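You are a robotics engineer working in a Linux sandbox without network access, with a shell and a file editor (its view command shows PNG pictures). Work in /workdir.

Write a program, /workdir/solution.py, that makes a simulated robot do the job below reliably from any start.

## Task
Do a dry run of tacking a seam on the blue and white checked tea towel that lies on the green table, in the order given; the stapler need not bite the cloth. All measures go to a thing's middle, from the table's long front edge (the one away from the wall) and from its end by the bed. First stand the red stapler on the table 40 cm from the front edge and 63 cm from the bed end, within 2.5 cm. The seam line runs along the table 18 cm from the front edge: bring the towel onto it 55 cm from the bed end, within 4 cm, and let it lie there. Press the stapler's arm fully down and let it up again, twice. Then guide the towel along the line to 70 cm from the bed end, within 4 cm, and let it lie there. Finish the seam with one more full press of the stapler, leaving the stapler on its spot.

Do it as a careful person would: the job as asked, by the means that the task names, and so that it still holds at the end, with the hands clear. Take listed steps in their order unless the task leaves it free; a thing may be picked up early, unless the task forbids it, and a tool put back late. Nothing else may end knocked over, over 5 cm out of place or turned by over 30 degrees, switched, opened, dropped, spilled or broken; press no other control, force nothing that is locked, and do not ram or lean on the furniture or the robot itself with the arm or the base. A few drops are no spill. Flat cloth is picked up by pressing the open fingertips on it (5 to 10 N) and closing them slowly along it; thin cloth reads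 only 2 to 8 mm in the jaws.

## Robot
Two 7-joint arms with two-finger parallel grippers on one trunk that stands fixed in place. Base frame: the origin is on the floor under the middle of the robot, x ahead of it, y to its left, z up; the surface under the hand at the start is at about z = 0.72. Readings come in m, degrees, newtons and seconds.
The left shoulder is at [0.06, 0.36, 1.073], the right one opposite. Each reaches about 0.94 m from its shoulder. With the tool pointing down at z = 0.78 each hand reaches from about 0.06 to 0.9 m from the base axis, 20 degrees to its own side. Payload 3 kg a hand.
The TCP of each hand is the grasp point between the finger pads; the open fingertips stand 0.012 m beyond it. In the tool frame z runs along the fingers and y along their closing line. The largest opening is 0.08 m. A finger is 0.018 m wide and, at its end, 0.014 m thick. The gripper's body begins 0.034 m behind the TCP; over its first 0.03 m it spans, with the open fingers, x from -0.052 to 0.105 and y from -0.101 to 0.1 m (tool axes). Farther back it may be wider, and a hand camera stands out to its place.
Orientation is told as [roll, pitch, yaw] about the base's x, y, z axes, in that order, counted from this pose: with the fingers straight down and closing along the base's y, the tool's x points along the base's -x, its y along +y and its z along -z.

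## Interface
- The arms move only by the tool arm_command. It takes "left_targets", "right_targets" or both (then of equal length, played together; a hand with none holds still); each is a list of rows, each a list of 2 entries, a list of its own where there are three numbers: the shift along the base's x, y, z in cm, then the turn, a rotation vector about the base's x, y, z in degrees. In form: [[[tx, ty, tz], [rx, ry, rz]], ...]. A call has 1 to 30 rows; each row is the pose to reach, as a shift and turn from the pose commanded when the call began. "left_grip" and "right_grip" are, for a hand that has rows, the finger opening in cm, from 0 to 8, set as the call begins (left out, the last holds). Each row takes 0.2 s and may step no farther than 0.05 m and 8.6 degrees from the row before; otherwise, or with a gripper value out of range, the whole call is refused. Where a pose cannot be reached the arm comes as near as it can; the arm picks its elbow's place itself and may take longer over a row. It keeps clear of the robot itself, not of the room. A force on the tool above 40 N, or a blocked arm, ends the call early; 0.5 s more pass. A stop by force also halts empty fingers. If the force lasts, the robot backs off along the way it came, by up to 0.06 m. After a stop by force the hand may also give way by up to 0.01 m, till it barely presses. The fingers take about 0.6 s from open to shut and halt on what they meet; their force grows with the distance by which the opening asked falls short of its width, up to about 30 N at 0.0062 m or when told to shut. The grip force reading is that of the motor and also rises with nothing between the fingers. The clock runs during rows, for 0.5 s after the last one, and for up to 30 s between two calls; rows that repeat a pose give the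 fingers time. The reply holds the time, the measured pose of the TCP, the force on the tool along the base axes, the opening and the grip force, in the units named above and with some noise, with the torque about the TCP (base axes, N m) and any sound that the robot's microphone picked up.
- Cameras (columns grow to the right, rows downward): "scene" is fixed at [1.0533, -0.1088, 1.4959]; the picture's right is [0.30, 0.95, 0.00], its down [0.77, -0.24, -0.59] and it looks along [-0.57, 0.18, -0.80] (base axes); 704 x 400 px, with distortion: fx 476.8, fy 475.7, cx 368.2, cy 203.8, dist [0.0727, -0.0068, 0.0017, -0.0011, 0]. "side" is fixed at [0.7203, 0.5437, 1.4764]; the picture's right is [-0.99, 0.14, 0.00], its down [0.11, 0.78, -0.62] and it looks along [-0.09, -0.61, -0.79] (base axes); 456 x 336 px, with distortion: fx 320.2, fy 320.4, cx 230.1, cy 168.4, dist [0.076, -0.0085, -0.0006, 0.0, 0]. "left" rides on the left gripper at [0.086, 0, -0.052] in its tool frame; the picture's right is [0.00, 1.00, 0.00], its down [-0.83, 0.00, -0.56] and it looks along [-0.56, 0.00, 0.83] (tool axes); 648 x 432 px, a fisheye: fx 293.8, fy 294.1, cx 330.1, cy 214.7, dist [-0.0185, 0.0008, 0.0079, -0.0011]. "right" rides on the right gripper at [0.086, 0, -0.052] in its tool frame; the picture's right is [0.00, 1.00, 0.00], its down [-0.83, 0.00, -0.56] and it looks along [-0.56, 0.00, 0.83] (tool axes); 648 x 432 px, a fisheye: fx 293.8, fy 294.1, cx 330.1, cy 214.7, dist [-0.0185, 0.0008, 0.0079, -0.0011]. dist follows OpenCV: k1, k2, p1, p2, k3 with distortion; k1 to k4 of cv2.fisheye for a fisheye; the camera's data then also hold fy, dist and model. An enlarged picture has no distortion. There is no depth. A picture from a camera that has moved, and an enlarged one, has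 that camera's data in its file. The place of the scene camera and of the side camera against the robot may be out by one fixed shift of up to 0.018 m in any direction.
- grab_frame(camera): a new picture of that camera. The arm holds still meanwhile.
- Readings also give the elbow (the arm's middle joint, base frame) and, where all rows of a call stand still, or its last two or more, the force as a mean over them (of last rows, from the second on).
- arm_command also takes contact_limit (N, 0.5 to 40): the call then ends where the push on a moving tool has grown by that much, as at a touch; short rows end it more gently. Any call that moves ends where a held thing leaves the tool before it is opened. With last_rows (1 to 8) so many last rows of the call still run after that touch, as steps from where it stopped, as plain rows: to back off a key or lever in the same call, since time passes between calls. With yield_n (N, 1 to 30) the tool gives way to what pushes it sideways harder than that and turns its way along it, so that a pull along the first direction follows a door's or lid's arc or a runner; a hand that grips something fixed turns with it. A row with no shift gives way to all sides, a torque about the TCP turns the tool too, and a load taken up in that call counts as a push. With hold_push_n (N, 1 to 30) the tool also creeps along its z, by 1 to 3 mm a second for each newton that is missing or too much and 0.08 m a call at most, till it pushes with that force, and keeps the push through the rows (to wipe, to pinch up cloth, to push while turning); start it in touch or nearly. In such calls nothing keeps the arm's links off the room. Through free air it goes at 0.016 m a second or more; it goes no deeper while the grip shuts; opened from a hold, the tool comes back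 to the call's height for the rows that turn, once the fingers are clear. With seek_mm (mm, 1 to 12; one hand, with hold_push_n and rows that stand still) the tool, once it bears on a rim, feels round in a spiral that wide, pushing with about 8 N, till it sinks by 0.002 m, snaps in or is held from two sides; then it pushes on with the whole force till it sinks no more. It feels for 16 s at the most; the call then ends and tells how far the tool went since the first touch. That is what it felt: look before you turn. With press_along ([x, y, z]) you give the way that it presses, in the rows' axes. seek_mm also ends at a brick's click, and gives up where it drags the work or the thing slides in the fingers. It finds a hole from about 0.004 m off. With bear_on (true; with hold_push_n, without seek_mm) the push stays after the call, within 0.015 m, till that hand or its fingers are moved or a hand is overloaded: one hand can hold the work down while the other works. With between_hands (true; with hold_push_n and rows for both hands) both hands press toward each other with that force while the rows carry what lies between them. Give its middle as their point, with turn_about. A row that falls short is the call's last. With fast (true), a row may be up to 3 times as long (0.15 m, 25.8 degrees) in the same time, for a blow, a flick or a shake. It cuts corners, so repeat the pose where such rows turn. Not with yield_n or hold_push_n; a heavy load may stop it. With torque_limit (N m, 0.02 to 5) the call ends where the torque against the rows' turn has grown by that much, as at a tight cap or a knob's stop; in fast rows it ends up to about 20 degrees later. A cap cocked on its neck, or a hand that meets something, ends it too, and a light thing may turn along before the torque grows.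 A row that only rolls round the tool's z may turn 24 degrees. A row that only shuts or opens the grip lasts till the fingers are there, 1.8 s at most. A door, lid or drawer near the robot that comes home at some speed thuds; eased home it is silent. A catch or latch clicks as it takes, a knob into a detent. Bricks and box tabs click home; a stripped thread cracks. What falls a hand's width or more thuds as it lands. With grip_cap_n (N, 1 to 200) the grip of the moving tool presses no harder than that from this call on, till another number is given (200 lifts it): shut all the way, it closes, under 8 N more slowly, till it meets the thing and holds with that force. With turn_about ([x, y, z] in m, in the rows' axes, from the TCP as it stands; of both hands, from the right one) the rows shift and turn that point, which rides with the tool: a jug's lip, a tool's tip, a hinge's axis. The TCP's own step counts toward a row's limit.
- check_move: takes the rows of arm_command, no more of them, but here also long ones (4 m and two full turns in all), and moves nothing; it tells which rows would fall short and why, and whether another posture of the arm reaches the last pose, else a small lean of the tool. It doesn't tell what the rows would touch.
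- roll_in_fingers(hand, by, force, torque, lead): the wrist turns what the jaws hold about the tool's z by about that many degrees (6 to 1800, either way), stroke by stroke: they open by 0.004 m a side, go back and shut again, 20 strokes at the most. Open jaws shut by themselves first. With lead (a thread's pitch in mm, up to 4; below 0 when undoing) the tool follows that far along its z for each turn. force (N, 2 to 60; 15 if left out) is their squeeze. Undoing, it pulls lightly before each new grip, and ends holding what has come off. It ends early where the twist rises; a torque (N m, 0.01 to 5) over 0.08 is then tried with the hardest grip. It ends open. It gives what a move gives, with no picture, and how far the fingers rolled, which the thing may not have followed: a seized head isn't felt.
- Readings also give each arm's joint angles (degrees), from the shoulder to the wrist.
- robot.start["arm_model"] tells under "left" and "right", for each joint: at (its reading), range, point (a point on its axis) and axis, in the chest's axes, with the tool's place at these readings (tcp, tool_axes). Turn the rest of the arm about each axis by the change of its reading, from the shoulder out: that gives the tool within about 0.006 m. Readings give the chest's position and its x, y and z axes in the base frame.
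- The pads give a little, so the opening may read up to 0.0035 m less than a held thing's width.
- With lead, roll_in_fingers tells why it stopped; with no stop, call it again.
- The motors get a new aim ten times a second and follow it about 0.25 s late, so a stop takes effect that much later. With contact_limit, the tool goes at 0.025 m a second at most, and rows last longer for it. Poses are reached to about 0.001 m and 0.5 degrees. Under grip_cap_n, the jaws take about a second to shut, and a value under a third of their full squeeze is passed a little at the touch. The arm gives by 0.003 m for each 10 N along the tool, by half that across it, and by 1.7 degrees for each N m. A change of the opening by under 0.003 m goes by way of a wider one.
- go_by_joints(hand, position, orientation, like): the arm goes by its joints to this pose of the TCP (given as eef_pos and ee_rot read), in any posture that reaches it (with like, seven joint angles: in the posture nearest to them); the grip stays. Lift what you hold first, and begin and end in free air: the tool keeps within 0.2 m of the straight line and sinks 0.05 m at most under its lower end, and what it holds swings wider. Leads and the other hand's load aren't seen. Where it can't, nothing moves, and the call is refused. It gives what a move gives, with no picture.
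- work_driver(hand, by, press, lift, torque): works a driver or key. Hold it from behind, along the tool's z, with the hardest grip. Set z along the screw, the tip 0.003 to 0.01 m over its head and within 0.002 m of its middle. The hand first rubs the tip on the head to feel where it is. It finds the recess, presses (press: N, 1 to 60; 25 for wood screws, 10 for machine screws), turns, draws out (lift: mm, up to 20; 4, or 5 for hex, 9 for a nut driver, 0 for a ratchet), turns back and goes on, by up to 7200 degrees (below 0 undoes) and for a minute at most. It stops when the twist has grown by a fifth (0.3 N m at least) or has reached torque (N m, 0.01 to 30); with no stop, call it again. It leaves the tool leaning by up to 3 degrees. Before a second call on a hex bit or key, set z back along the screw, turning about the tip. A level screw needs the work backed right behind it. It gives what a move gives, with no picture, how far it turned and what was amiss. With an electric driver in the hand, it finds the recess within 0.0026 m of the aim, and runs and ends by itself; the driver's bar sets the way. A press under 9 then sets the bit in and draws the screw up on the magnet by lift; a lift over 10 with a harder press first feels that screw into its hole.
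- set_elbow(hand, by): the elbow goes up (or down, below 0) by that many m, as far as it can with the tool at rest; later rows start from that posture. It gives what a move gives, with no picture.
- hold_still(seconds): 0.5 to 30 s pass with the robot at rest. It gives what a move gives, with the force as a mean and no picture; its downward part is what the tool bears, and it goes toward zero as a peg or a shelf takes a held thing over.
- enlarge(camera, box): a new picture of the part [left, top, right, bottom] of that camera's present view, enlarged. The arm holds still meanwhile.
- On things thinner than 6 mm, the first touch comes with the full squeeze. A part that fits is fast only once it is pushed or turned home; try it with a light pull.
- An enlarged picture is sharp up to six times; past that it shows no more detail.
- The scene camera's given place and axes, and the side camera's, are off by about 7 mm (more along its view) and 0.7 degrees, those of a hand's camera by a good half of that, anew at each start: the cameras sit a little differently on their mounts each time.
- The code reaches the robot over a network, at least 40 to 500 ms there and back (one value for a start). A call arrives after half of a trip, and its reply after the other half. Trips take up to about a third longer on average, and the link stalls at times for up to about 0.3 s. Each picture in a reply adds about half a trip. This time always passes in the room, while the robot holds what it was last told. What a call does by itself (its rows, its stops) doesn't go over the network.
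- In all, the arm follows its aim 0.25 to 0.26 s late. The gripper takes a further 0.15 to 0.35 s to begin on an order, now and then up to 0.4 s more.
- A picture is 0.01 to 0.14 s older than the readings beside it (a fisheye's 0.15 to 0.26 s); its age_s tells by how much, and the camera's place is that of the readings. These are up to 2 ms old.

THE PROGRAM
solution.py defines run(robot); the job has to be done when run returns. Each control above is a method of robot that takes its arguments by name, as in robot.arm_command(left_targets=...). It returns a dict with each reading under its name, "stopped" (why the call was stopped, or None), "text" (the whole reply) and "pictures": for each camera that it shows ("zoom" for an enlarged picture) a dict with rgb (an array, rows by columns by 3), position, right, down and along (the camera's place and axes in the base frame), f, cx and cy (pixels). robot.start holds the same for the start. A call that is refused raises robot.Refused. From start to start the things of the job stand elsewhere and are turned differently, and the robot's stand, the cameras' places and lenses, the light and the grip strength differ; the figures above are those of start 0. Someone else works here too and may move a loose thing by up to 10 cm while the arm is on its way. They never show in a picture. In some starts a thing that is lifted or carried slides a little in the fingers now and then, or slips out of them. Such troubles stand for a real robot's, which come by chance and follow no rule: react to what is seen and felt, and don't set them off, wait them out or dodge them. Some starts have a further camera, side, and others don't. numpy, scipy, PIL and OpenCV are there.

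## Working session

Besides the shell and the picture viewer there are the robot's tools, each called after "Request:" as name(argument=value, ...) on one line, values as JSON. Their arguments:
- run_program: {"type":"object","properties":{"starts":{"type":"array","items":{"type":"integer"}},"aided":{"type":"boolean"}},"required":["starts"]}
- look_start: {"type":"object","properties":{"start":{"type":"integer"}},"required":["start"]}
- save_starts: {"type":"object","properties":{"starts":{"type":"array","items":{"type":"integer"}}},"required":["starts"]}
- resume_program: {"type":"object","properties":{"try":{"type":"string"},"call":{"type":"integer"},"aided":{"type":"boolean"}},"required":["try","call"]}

Start 0 reads:
t: 0.0
left_eef_pos: [0.4968, 0.2112, 0.9822]
left_ee_rot: [0.0, 0.0, 0.0]
left_ft_force: [-0.7, 0.3, -0.2]
left_ft_torque: [-0.03, -0.03, 0.0]
left_opening: 0.0801
left_grasp_force: 0.0
left_joint angles: [13.1, -7.6, 5.7, 141.6, 1.0, 45.9, 18.0]
left_elbow: [0.0956, 0.3447, 1.3951]
right_eef_pos: [0.5527, -0.2737, 0.9826]
right_ee_rot: [0.0, 0.0, 0.0]
right_ft_force: [-0.2, 0.1, -0.2]
right_ft_torque: [0.05, -0.01, -0.01]
right_opening: 0.0798
right_grasp_force: 0.2
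right_joint angles: [5.6, -1.4, 4.4, 134.3, 0.1, 47.0, 9.8]
right_elbow: [0.1343, -0.3447, 1.3907]
chest position: [0.0001, 0.0001, 1.0729]
chest axes: [[1.0, -0.0002, 0.0], [0.0002, 1.0, 0.0], [0.0, 0.0, 1.0]]
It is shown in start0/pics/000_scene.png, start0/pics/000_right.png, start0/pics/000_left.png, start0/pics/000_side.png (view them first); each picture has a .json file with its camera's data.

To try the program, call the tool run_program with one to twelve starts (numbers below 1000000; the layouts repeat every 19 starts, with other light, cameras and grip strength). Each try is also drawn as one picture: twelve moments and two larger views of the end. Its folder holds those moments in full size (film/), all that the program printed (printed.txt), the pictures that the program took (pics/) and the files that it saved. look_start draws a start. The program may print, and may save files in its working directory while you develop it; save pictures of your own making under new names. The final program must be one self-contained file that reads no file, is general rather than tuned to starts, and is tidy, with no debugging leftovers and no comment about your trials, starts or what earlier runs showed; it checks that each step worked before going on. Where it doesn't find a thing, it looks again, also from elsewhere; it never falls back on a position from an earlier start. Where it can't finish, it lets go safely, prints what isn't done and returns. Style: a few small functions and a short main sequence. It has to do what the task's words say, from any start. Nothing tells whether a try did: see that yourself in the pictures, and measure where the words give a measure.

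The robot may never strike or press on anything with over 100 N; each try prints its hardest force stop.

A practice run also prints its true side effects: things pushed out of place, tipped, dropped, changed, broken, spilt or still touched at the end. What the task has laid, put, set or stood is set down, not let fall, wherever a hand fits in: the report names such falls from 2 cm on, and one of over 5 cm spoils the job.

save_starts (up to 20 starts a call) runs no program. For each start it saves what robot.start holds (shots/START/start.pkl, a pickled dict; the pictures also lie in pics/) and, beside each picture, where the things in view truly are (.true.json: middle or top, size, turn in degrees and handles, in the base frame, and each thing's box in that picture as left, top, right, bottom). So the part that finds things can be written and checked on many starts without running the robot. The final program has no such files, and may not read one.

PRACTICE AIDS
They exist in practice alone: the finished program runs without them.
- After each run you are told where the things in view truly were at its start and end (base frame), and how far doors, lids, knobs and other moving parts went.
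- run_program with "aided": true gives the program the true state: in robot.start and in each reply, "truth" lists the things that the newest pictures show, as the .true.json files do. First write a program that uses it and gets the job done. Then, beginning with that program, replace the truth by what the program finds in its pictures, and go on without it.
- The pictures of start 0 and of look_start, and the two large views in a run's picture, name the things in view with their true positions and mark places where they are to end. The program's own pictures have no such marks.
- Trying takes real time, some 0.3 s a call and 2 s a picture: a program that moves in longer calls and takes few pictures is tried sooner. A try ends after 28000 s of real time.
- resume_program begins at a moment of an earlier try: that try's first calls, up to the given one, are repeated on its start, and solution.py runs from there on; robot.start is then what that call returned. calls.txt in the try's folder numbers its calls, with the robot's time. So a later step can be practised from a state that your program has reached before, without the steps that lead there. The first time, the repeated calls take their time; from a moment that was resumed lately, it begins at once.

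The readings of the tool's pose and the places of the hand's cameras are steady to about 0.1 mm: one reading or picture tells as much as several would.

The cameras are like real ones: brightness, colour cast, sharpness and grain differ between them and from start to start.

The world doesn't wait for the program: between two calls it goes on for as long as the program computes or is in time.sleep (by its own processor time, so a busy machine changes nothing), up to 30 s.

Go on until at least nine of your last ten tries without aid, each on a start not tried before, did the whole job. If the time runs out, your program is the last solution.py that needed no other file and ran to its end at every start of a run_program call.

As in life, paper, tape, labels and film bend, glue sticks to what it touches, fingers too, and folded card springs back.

```bash
cd /workdir; ls -laR . | head -50; for f in start0/pics/*.json; do echo $f; cat $f; echo; done; nproc; python3 -c "import cv2, scipy, numpy; print(cv2.__version__, scipy.__version__, numpy.__version__)"
```

```text
.:
total 16
drwxr-xr-x  4 agent agent 4096 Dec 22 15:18 .
drwxr-xr-x 22 root  root  4096 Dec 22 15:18 ..
drwxr-xr-x  2 agent agent 4096 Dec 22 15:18 pics
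drwxr-xr-x  3 agent agent 4096 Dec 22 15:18 start0

./pics:
total 8
drwxr-xr-x 2 agent agent 4096 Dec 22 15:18 .
drwxr-xr-x 4 agent agent 4096 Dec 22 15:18 ..

./start0:
total 12
drwxr-xr-x 3 agent agent 4096 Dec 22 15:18 .
drwxr-xr-x 4 agent agent 4096 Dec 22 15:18 ..
drwxr-xr-x 2 agent agent 4096 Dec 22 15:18 pics

./start0/pics:
total 1316
drwxr-xr-x 2 agent agent   4096 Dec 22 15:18 .
drwxr-xr-x 3 agent agent   4096 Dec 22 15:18 ..
-rw-r--r-- 1 agent agent    272 Jan  1  1970 000_left.json
-rw-r--r-- 1 agent agent 370363 Jan  1  1970 000_left.png
-rw-r--r-- 1 agent agent    275 Jan  1  1970 000_right.json
-rw-r--r-- 1 agent agent 332188 Jan  1  1970 000_right.png
-rw-r--r-- 1 agent agent    275 Jan  1  1970 000_scene.json
-rw-r--r-- 1 agent agent 380187 Jan  1  1970 000_scene.png
-rw-r--r-- 1 agent agent    272 Jan  1  1970 000_side.json
-rw-r--r-- 1 agent agent 230573 Jan  1  1970 000_side.png
start0/pics/000_left.json
{"position": [0.4105, 0.212, 1.0339], "right": [0.0006, 1.0, 0.0003], "down": [0.8269, -0.0007, 0.5623], "along": [0.5623, -0.0002, -0.8269], "f": 293.8, "cx": 330.1, "cy": 214.7, "fy": 294.1, "dist": [-0.0185, 0.0008, 0.0079, -0.0011], "model": "fisheye", "age_s": 0.239}
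start0/pics/000_right.json
{"position": [0.4667, -0.2735, 1.0339], "right": [0.0006, 1.0, -0.0002], "down": [0.8269, -0.0004, 0.5624], "along": [0.5624, -0.0005, -0.8269], "f": 293.8, "cx": 330.1, "cy": 214.7, "fy": 294.1, "dist": [-0.0185, 0.0008, 0.0079, -0.0011], "model": "fisheye", "age_s": 0.215}
start0/pics/000_scene.json
{"position": [1.0533, -0.1088, 1.4959], "right": [0.2988, 0.9543, 0.0], "down": [0.7677, -0.2403, -0.594], "along": [-0.5669, 0.1775, -0.8045], "f": 476.8, "cx": 368.2, "cy": 203.8, "fy": 475.7, "dist": [0.0727, -0.0068, 0.0017, -0.0011, 0], "model": "radial", "age_s": 0.08}
start0/pics/000_side.json
{"position": [0.7203, 0.5437, 1.4764], "right": [-0.9894, 0.145, 0.0], "down": [0.1141, 0.7785, -0.6172], "along": [-0.0895, -0.6107, -0.7868], "f": 320.2, "cx": 230.1, "cy": 168.4, "fy": 320.4, "dist": [0.076, -0.0085, -0.0006, 0.0, 0], "model": "radial", "age_s": 0.092}
2
4.12.0 1.16.1 2.3.5
```

View /workdir/start0/pics/000_scene.png

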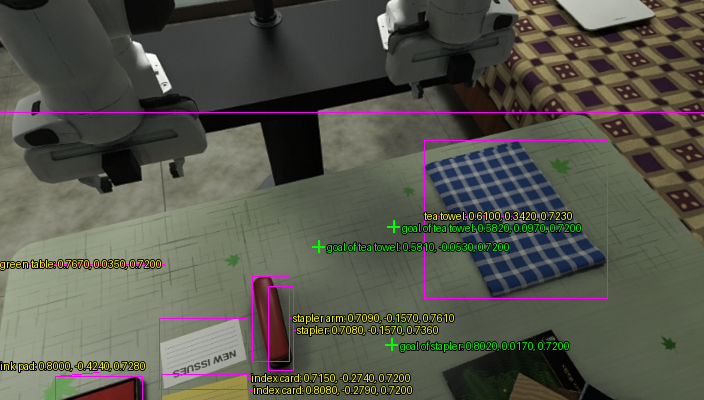

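View /workdir/start0/pics/000_right.png

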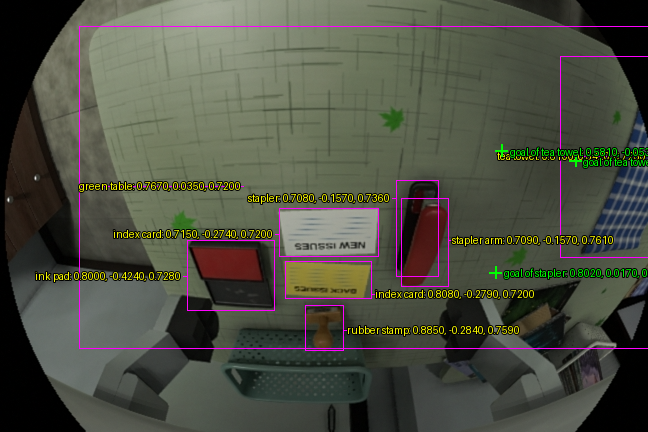

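View /workdir/start0/pics/000_left.png

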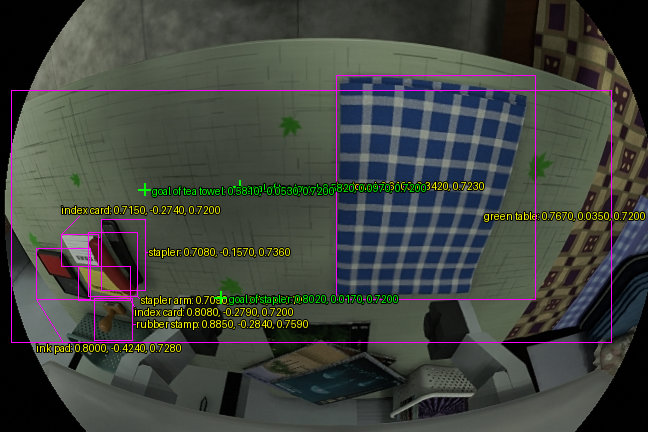

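View /workdir/start0/pics/000_side.png

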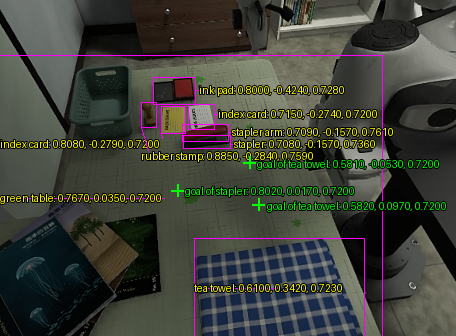

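Request:
save_starts(starts=[0,1,2,3,4,5,6,7,8,9,10,11,12,13,14,15,16,17,18])

```text
shots/0: start.pkl, pics/000_scene.true.json, pics/000_right.true.json, pics/000_left.true.json, pics/000_side.true.json
shots/1: start.pkl, pics/000_scene.true.json, pics/000_right.true.json, pics/000_left.true.json, pics/000_side.true.json
shots/2: start.pkl, pics/000_scene.true.json, pics/000_right.true.json, pics/000_left.true.json, pics/000_side.true.json
shots/3: start.pkl, pics/000_scene.true.json, pics/000_right.true.json, pics/000_left.true.json, pics/000_side.true.json
shots/4: start.pkl, pics/000_scene.true.json, pics/000_right.true.json, pics/000_left.true.json, pics/000_side.true.json
shots/5: start.pkl, pics/000_scene.true.json, pics/000_right.true.json, pics/000_left.true.json, pics/000_side.true.json
shots/6: start.pkl, pics/000_scene.true.json, pics/000_right.true.json, pics/000_left.true.json, pics/000_side.true.json
shots/7: start.pkl, pics/000_scene.true.json, pics/000_right.true.json, pics/000_left.true.json, pics/000_side.true.json
shots/8: start.pkl, pics/000_scene.true.json, pics/000_right.true.json, pics/000_left.true.json, pics/000_side.true.json
shots/9: start.pkl, pics/000_scene.true.json, pics/000_right.true.json, pics/000_left.true.json, pics/000_side.true.json
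shots/10: start.pkl, pics/000_scene.true.json, pics/000_right.true.json, pics/000_left.true.json, pics/000_side.true.json
shots/11: start.pkl, pics/000_scene.true.json, pics/000_right.true.json, pics/000_left.true.json, pics/000_side.true.json
shots/12: start.pkl, pics/000_scene.true.json, pics/000_right.true.json, pics/000_left.true.json, pics/000_side.true.json
shots/13: start.pkl, pics/000_scene.true.json, pics/000_right.true.json, pics/000_left.true.json, pics/000_side.true.json
shots/14: start.pkl, pics/000_scene.true.json, pics/000_right.true.json, pics/000_left.true.json, pics/000_side.true.json
shots/15: start.pkl, pics/000_scene.true.json, pics/000_right.true.json, pics/000_left.true.json, pics/000_side.true.json
shots/16: start.pkl, pics/000_scene.true.json, pics/000_right.true.json, pics/000_left.true.json, pics/000_side.true.json
shots/17: start.pkl, pics/000_scene.true.json, pics/000_right.true.json, pics/000_left.true.json, pics/000_side.true.json
shots/18: start.pkl, pics/000_scene.true.json, pics/000_right.true.json, pics/000_left.true.json, pics/000_side.true.json
```

```bash
cd /workdir; ls -R shots/0; cat shots/0/pics/000_right.true.json; echo; python3 -c "
import pickle
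s=pickle.load(open('shots/0/start.pkl','rb'))
for k,v in s.items():
    if k=='pictures':
        for c,p in v.items():
            print(c,{a:(b if a!='rgb' else (b.shape,b.dtype)) for a,b in p.items()})
    else: print(k,repr(v))
"
```

```text
shots/0:
pics
start.pkl

shots/0/pics:
000_left.json
000_left.png
000_left.true.json
000_right.json
000_right.png
000_right.true.json
000_scene.json
000_scene.png
000_scene.true.json
000_side.json
000_side.png
000_side.true.json
{"time_s": 0.0, "things": [{"name": "stapler", "centre": [0.708, -0.157, 0.736], "size": [0.15, 0.038, 0.032], "yaw": 0.0, "tilt": 0, "foot_top_z": [0.72, 0.752], "box": [396, 180, 438, 276]}, {"name": "green table", "top": [0.767, 0.035, 0.72], "size": [1.221, 0.713], "yaw": -90.0, "box": [79, 26, 650, 348]}, {"name": "tea towel", "centre": [0.61, 0.342, 0.723], "corners": [[0.776, 0.224, 0.721], [0.774, 0.452, 0.722], [0.443, 0.456, 0.721], [0.448, 0.225, 0.721]], "top_z": 0.736, "own_corners": [[0.443, 0.456, 0.721], [0.445, 0.451, 0.723], [0.452, 0.452, 0.724], [0.456, 0.452, 0.726]], "lies_open": 0.26, "box": [560, 56, 660, 257]}, {"name": "stapler arm", "centre": [0.709, -0.157, 0.761], "handles": [[0.668, -0.157, 0.776]], "moves": "turns", "axis": [0.0, -1.0, 0.0], "pivot": [0.767, -0.157, 0.744], "now": -0.0, "shut_open": [0.0, 9.0], "box": [401, 198, 448, 286]}, {"name": "index card", "centre": [0.715, -0.274, 0.72], "size": [0.127, 0.076, 0.0], "yaw": -88.0, "tilt": 0, "foot_top_z": [0.72, 0.72], "box": [279, 208, 378, 256]}, {"name": "index card", "centre": [0.808, -0.279, 0.72], "size": [0.127, 0.076, 0.0], "yaw": -94.0, "tilt": 0, "foot_top_z": [0.72, 0.72], "box": [285, 261, 371, 298]}, {"name": "ink pad", "centre": [0.8, -0.424, 0.728], "size": [0.11, 0.144, 0.016], "yaw": -90.0, "tilt": 0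, "foot_top_z": [0.72, 0.736], "box": [187, 240, 274, 310]}, {"name": "rubber stamp", "centre": [0.885, -0.284, 0.759], "size": [0.062, 0.032, 0.078], "yaw": -82.0, "tilt": 0, "foot_top_z": [0.72, 0.798], "handles": [[0.885, -0.284, 0.781]], "box": [305, 305, 343, 350]}]}
stopped None
text 't: 0.0\nleft_eef_pos: [0.4968, 0.2112, 0.9822]\nleft_ee_rot: [0.0, 0.0, 0.0]\nleft_ft_force: [-0.7, 0.3, -0.2]\nleft_ft_torque: [-0.03, -0.03, 0.0]\nleft_opening: 0.0801\nleft_grasp_force: 0.0\nleft_joint angles: [13.1, -7.6, 5.7, 141.6, 1.0, 45.9, 18.0]\nleft_elbow: [0.0956, 0.3447, 1.3951]\nright_eef_pos: [0.5527, -0.2737, 0.9826]\nright_ee_rot: [0.0, 0.0, 0.0]\nright_ft_force: [-0.2, 0.1, -0.2]\nright_ft_torque: [0.05, -0.01, -0.01]\nright_opening: 0.0798\nright_grasp_force: 0.2\nright_joint angles: [5.6, -1.4, 4.4, 134.3, 0.1, 47.0, 9.8]\nright_elbow: [0.1343, -0.3447, 1.3907]\nchest position: [0.0001, 0.0001, 1.0729]\nchest axes: [[1.0, -0.0002, 0.0], [0.0002, 1.0, 0.0], [0.0, 0.0, 1.0]]'
t 0.0
left_eef_pos [0.4968, 0.2112, 0.9822]
left_ee_rot [0.0, 0.0, 0.0]
left_ft_force [-0.7, 0.3, -0.2]
left_ft_torque [-0.03, -0.03, 0.0]
left_opening 0.0801
left_grasp_force 0.0
left_joint angles [13.1, -7.6, 5.7, 141.6, 1.0, 45.9, 18.0]
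left_elbow [0.0956, 0.3447, 1.3951]
right_eef_pos [0.5527, -0.2737, 0.9826]
right_ee_rot [0.0, 0.0, 0.0]
right_ft_force [-0.2, 0.1, -0.2]
right_ft_torque [0.05, -0.01, -0.01]
right_opening 0.0798
right_grasp_force 0.2
right_joint angles [5.6, -1.4, 4.4, 134.3, 0.1, 47.0, 9.8]
right_elbow [0.1343, -0.3447, 1.3907]
chest position [0.0001, 0.0001, 1.0729]
chest axes [[1.0, -0.0002, 0.0], [0.0002, 1.0, 0.0], [0.0, 0.0, 1.0]]
scene {'position': array([ 1.0533, -0.1088,  1.4959]), 'right': array([0.2988, 0.9543, 0.    ]), 'down': array([ 0.7677, -0.2403, -0.594 ]), 'along': array([-0.5669,  0.1775, -0.8045]), 'f': 476.8, 'cx': 368.2, 'cy': 203.8, 'fy': 475.7, 'dist': array([ 0.0727, -0.0068,  0.0017, -0.0011,  0.    ]), 'model': 'radial', 'age_s': 0.08, 'rgb': ((400, 704, 3), dtype('uint8'))}
right {'position': array([ 0.4667, -0.2735,  1.0339]), 'right': array([ 6.e-04,  1.e+00, -2.e-04]), 'down': array([ 8.269e-01, -4.000e-04,  5.624e-01]), 'along': array([ 5.624e-01, -5.000e-04, -8.269e-01]), 'f': 293.8, 'cx': 330.1, 'cy': 214.7, 'fy': 294.1, 'dist': array([-0.0185,  0.0008,  0.0079, -0.0011]), 'model': 'fisheye', 'age_s': 0.215, 'rgb': ((432, 648, 3), dtype('uint8'))}
left {'position': array([0.4105, 0.212 , 1.0339]), 'right': array([6.e-04, 1.e+00, 3.e-04]), 'down': array([ 8.269e-01, -7.000e-04,  5.623e-01]), 'along': array([ 5.623e-01, -2.000e-04, -8.269e-01]), 'f': 293.8, 'cx': 330.1, 'cy': 214.7, 'fy': 294.1, 'dist': array([-0.0185,  0.0008,  0.0079, -0.0011]), 'model': 'fisheye', 'age_s': 0.239, 'rgb': ((432, 648, 3), dtype('uint8'))}
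side {'position': array([0.7203, 0.5437, 1.4764]), 'right': array([-0.9894,  0.145 ,  0.    ]), 'down': array([ 0.1141,  0.7785, -0.6172]), 'along': array([-0.0895, -0.6107, -0.7868]), 'f': 320.2, 'cx': 230.1, 'cy': 168.4, 'fy': 320.4, 'dist': array([ 0.076 , -0.0085, -0.0006,  0.    ,  0.    ]), 'model': 'radial', 'age_s': 0.092, 'rgb': ((336, 456, 3), dtype('uint8'))}
arm_model {'left': {'at': [13.1, -7.6, 5.69, 141.63, 1.05, 45.93, 18.0], 'range': [[-164.0, 164.0], [-99.0, 99.0], [-164.0, 164.0], [6.0, 174.0], [-164.0, 164.0], [-33.0, 179.0], [-209.0, 119.0]], 'point': [[0.06, 0.36, 0.0], [0.06, 0.36, 0.0], [0.0193, 0.3695, 0.3132], [0.0967, 0.3431, 0.3241], [0.4132, 0.2385, 0.1163], [0.4132, 0.2385, 0.1163], [0.4969, 0.2113, 0.0093]], 'axis': [[0.0, 0.0, -1.0], [0.2266, 0.974, 0.0], [0.1287, -0.03, -0.9912], [0.3213, 0.9469, 0.0131], [-0.6833, 0.2222, 0.6955], [0.3092, 0.951, 0.0], [0.0, 0.0, 1.0]], 'slides': [False, False, False, False, False, False, False], 'tcp': [0.4969, 0.2113, -0.0907], 'tool_axes': [[-1.0, 0.0002, 0.0], [0.0002, 1.0, 0.0], [0.0, 0.0, -1.0]]}, 'right': {'at': [5.57, -1.37, 4.36, 134.32, 0.14, 47.05, 9.84], 'range': [[-164.0, 164.0], [-99.0, 99.0], [-164.0, 164.0], [6.0, 174.0], [-164.0, 164.0], [-33.0, 179.0], [-209.0, 119.0]], 'point': [[0.06, -0.36, 0.0], [0.06, -0.36, 0.0], [0.0525, -0.3607, 0.3159], [0.1337, -0.3465, 0.3179], [0.466, -0.2887, 0.1166], [0.466, -0.2887, 0.1166], [0.5527, -0.2737, 0.0096]], 'axis': [[0.0, 0.0, 1.0], [-0.097, 0.9953, 0.0], [-0.0238, -0.0023, 0.9997], [-0.1724, 0.985, -0.0018], [0.7212, 0.1249, -0.6814], [-0.1707, 0.9853, 0.0], [0.0, 0.0, -1.0]], 'slides': [False, False, False, False, False, False, False], 'tcp': [0.5527, -0.2737, -0.0904], 'tool_axes': [[-1.0, 0.0002, 0.0], [0.0002, 1.0, 0.0], [0.0, 0.0, -1.0]]}}
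```

```bash
cd /workdir; mkdir -p dev; cat > dev/common.py <<'E'
import pickle, json, glob, numpy as np, cv2
def load(n):
    s=pickle.load(open(f'/workdir/shots/{n}/start.pkl','rb'))
    return s
def truth(n):
    T={}
    for f in glob.glob(f'/workdir/shots/{n}/pics/*.true.json'):
        d=json.load(open(f))
        if isinstance(d,dict): d=d.get('things',d)
        for t in d:
            T.setdefault(t['name'],t)
    return T
E
python3 - <<'E'
import sys; sys.path.insert(0,'dev')
from common import *
for cam in ['scene','left','right']:
    ims=[]
    for n in range(19):
        im=load(n)['pictures'][cam]['rgb'].copy()
        cv2.putText(im,str(n),(10,30),0,1,(255,255,0),2)
        ims.append(cv2.resize(im,None,fx=0.7,fy=0.7,interpolation=cv2.INTER_AREA))
    H=max(i.shape[0] for i in ims);W=max(i.shape[1] for i in ims)
    print(cam,set(i.shape for i in ims))
    M=np.zeros((H*5,W*4,3),np.uint8)
    for n,i in enumerate(ims): M[n//4*H:n//4*H+i.shape[0],n%4*W:n%4*W+i.shape[1]]=i
    cv2.imwrite(f'dev/m_{cam}.png',M[...,::-1])
E
```

```text
scene {(280, 493, 3)}
left {(302, 454, 3)}
right {(302, 454, 3)}
```

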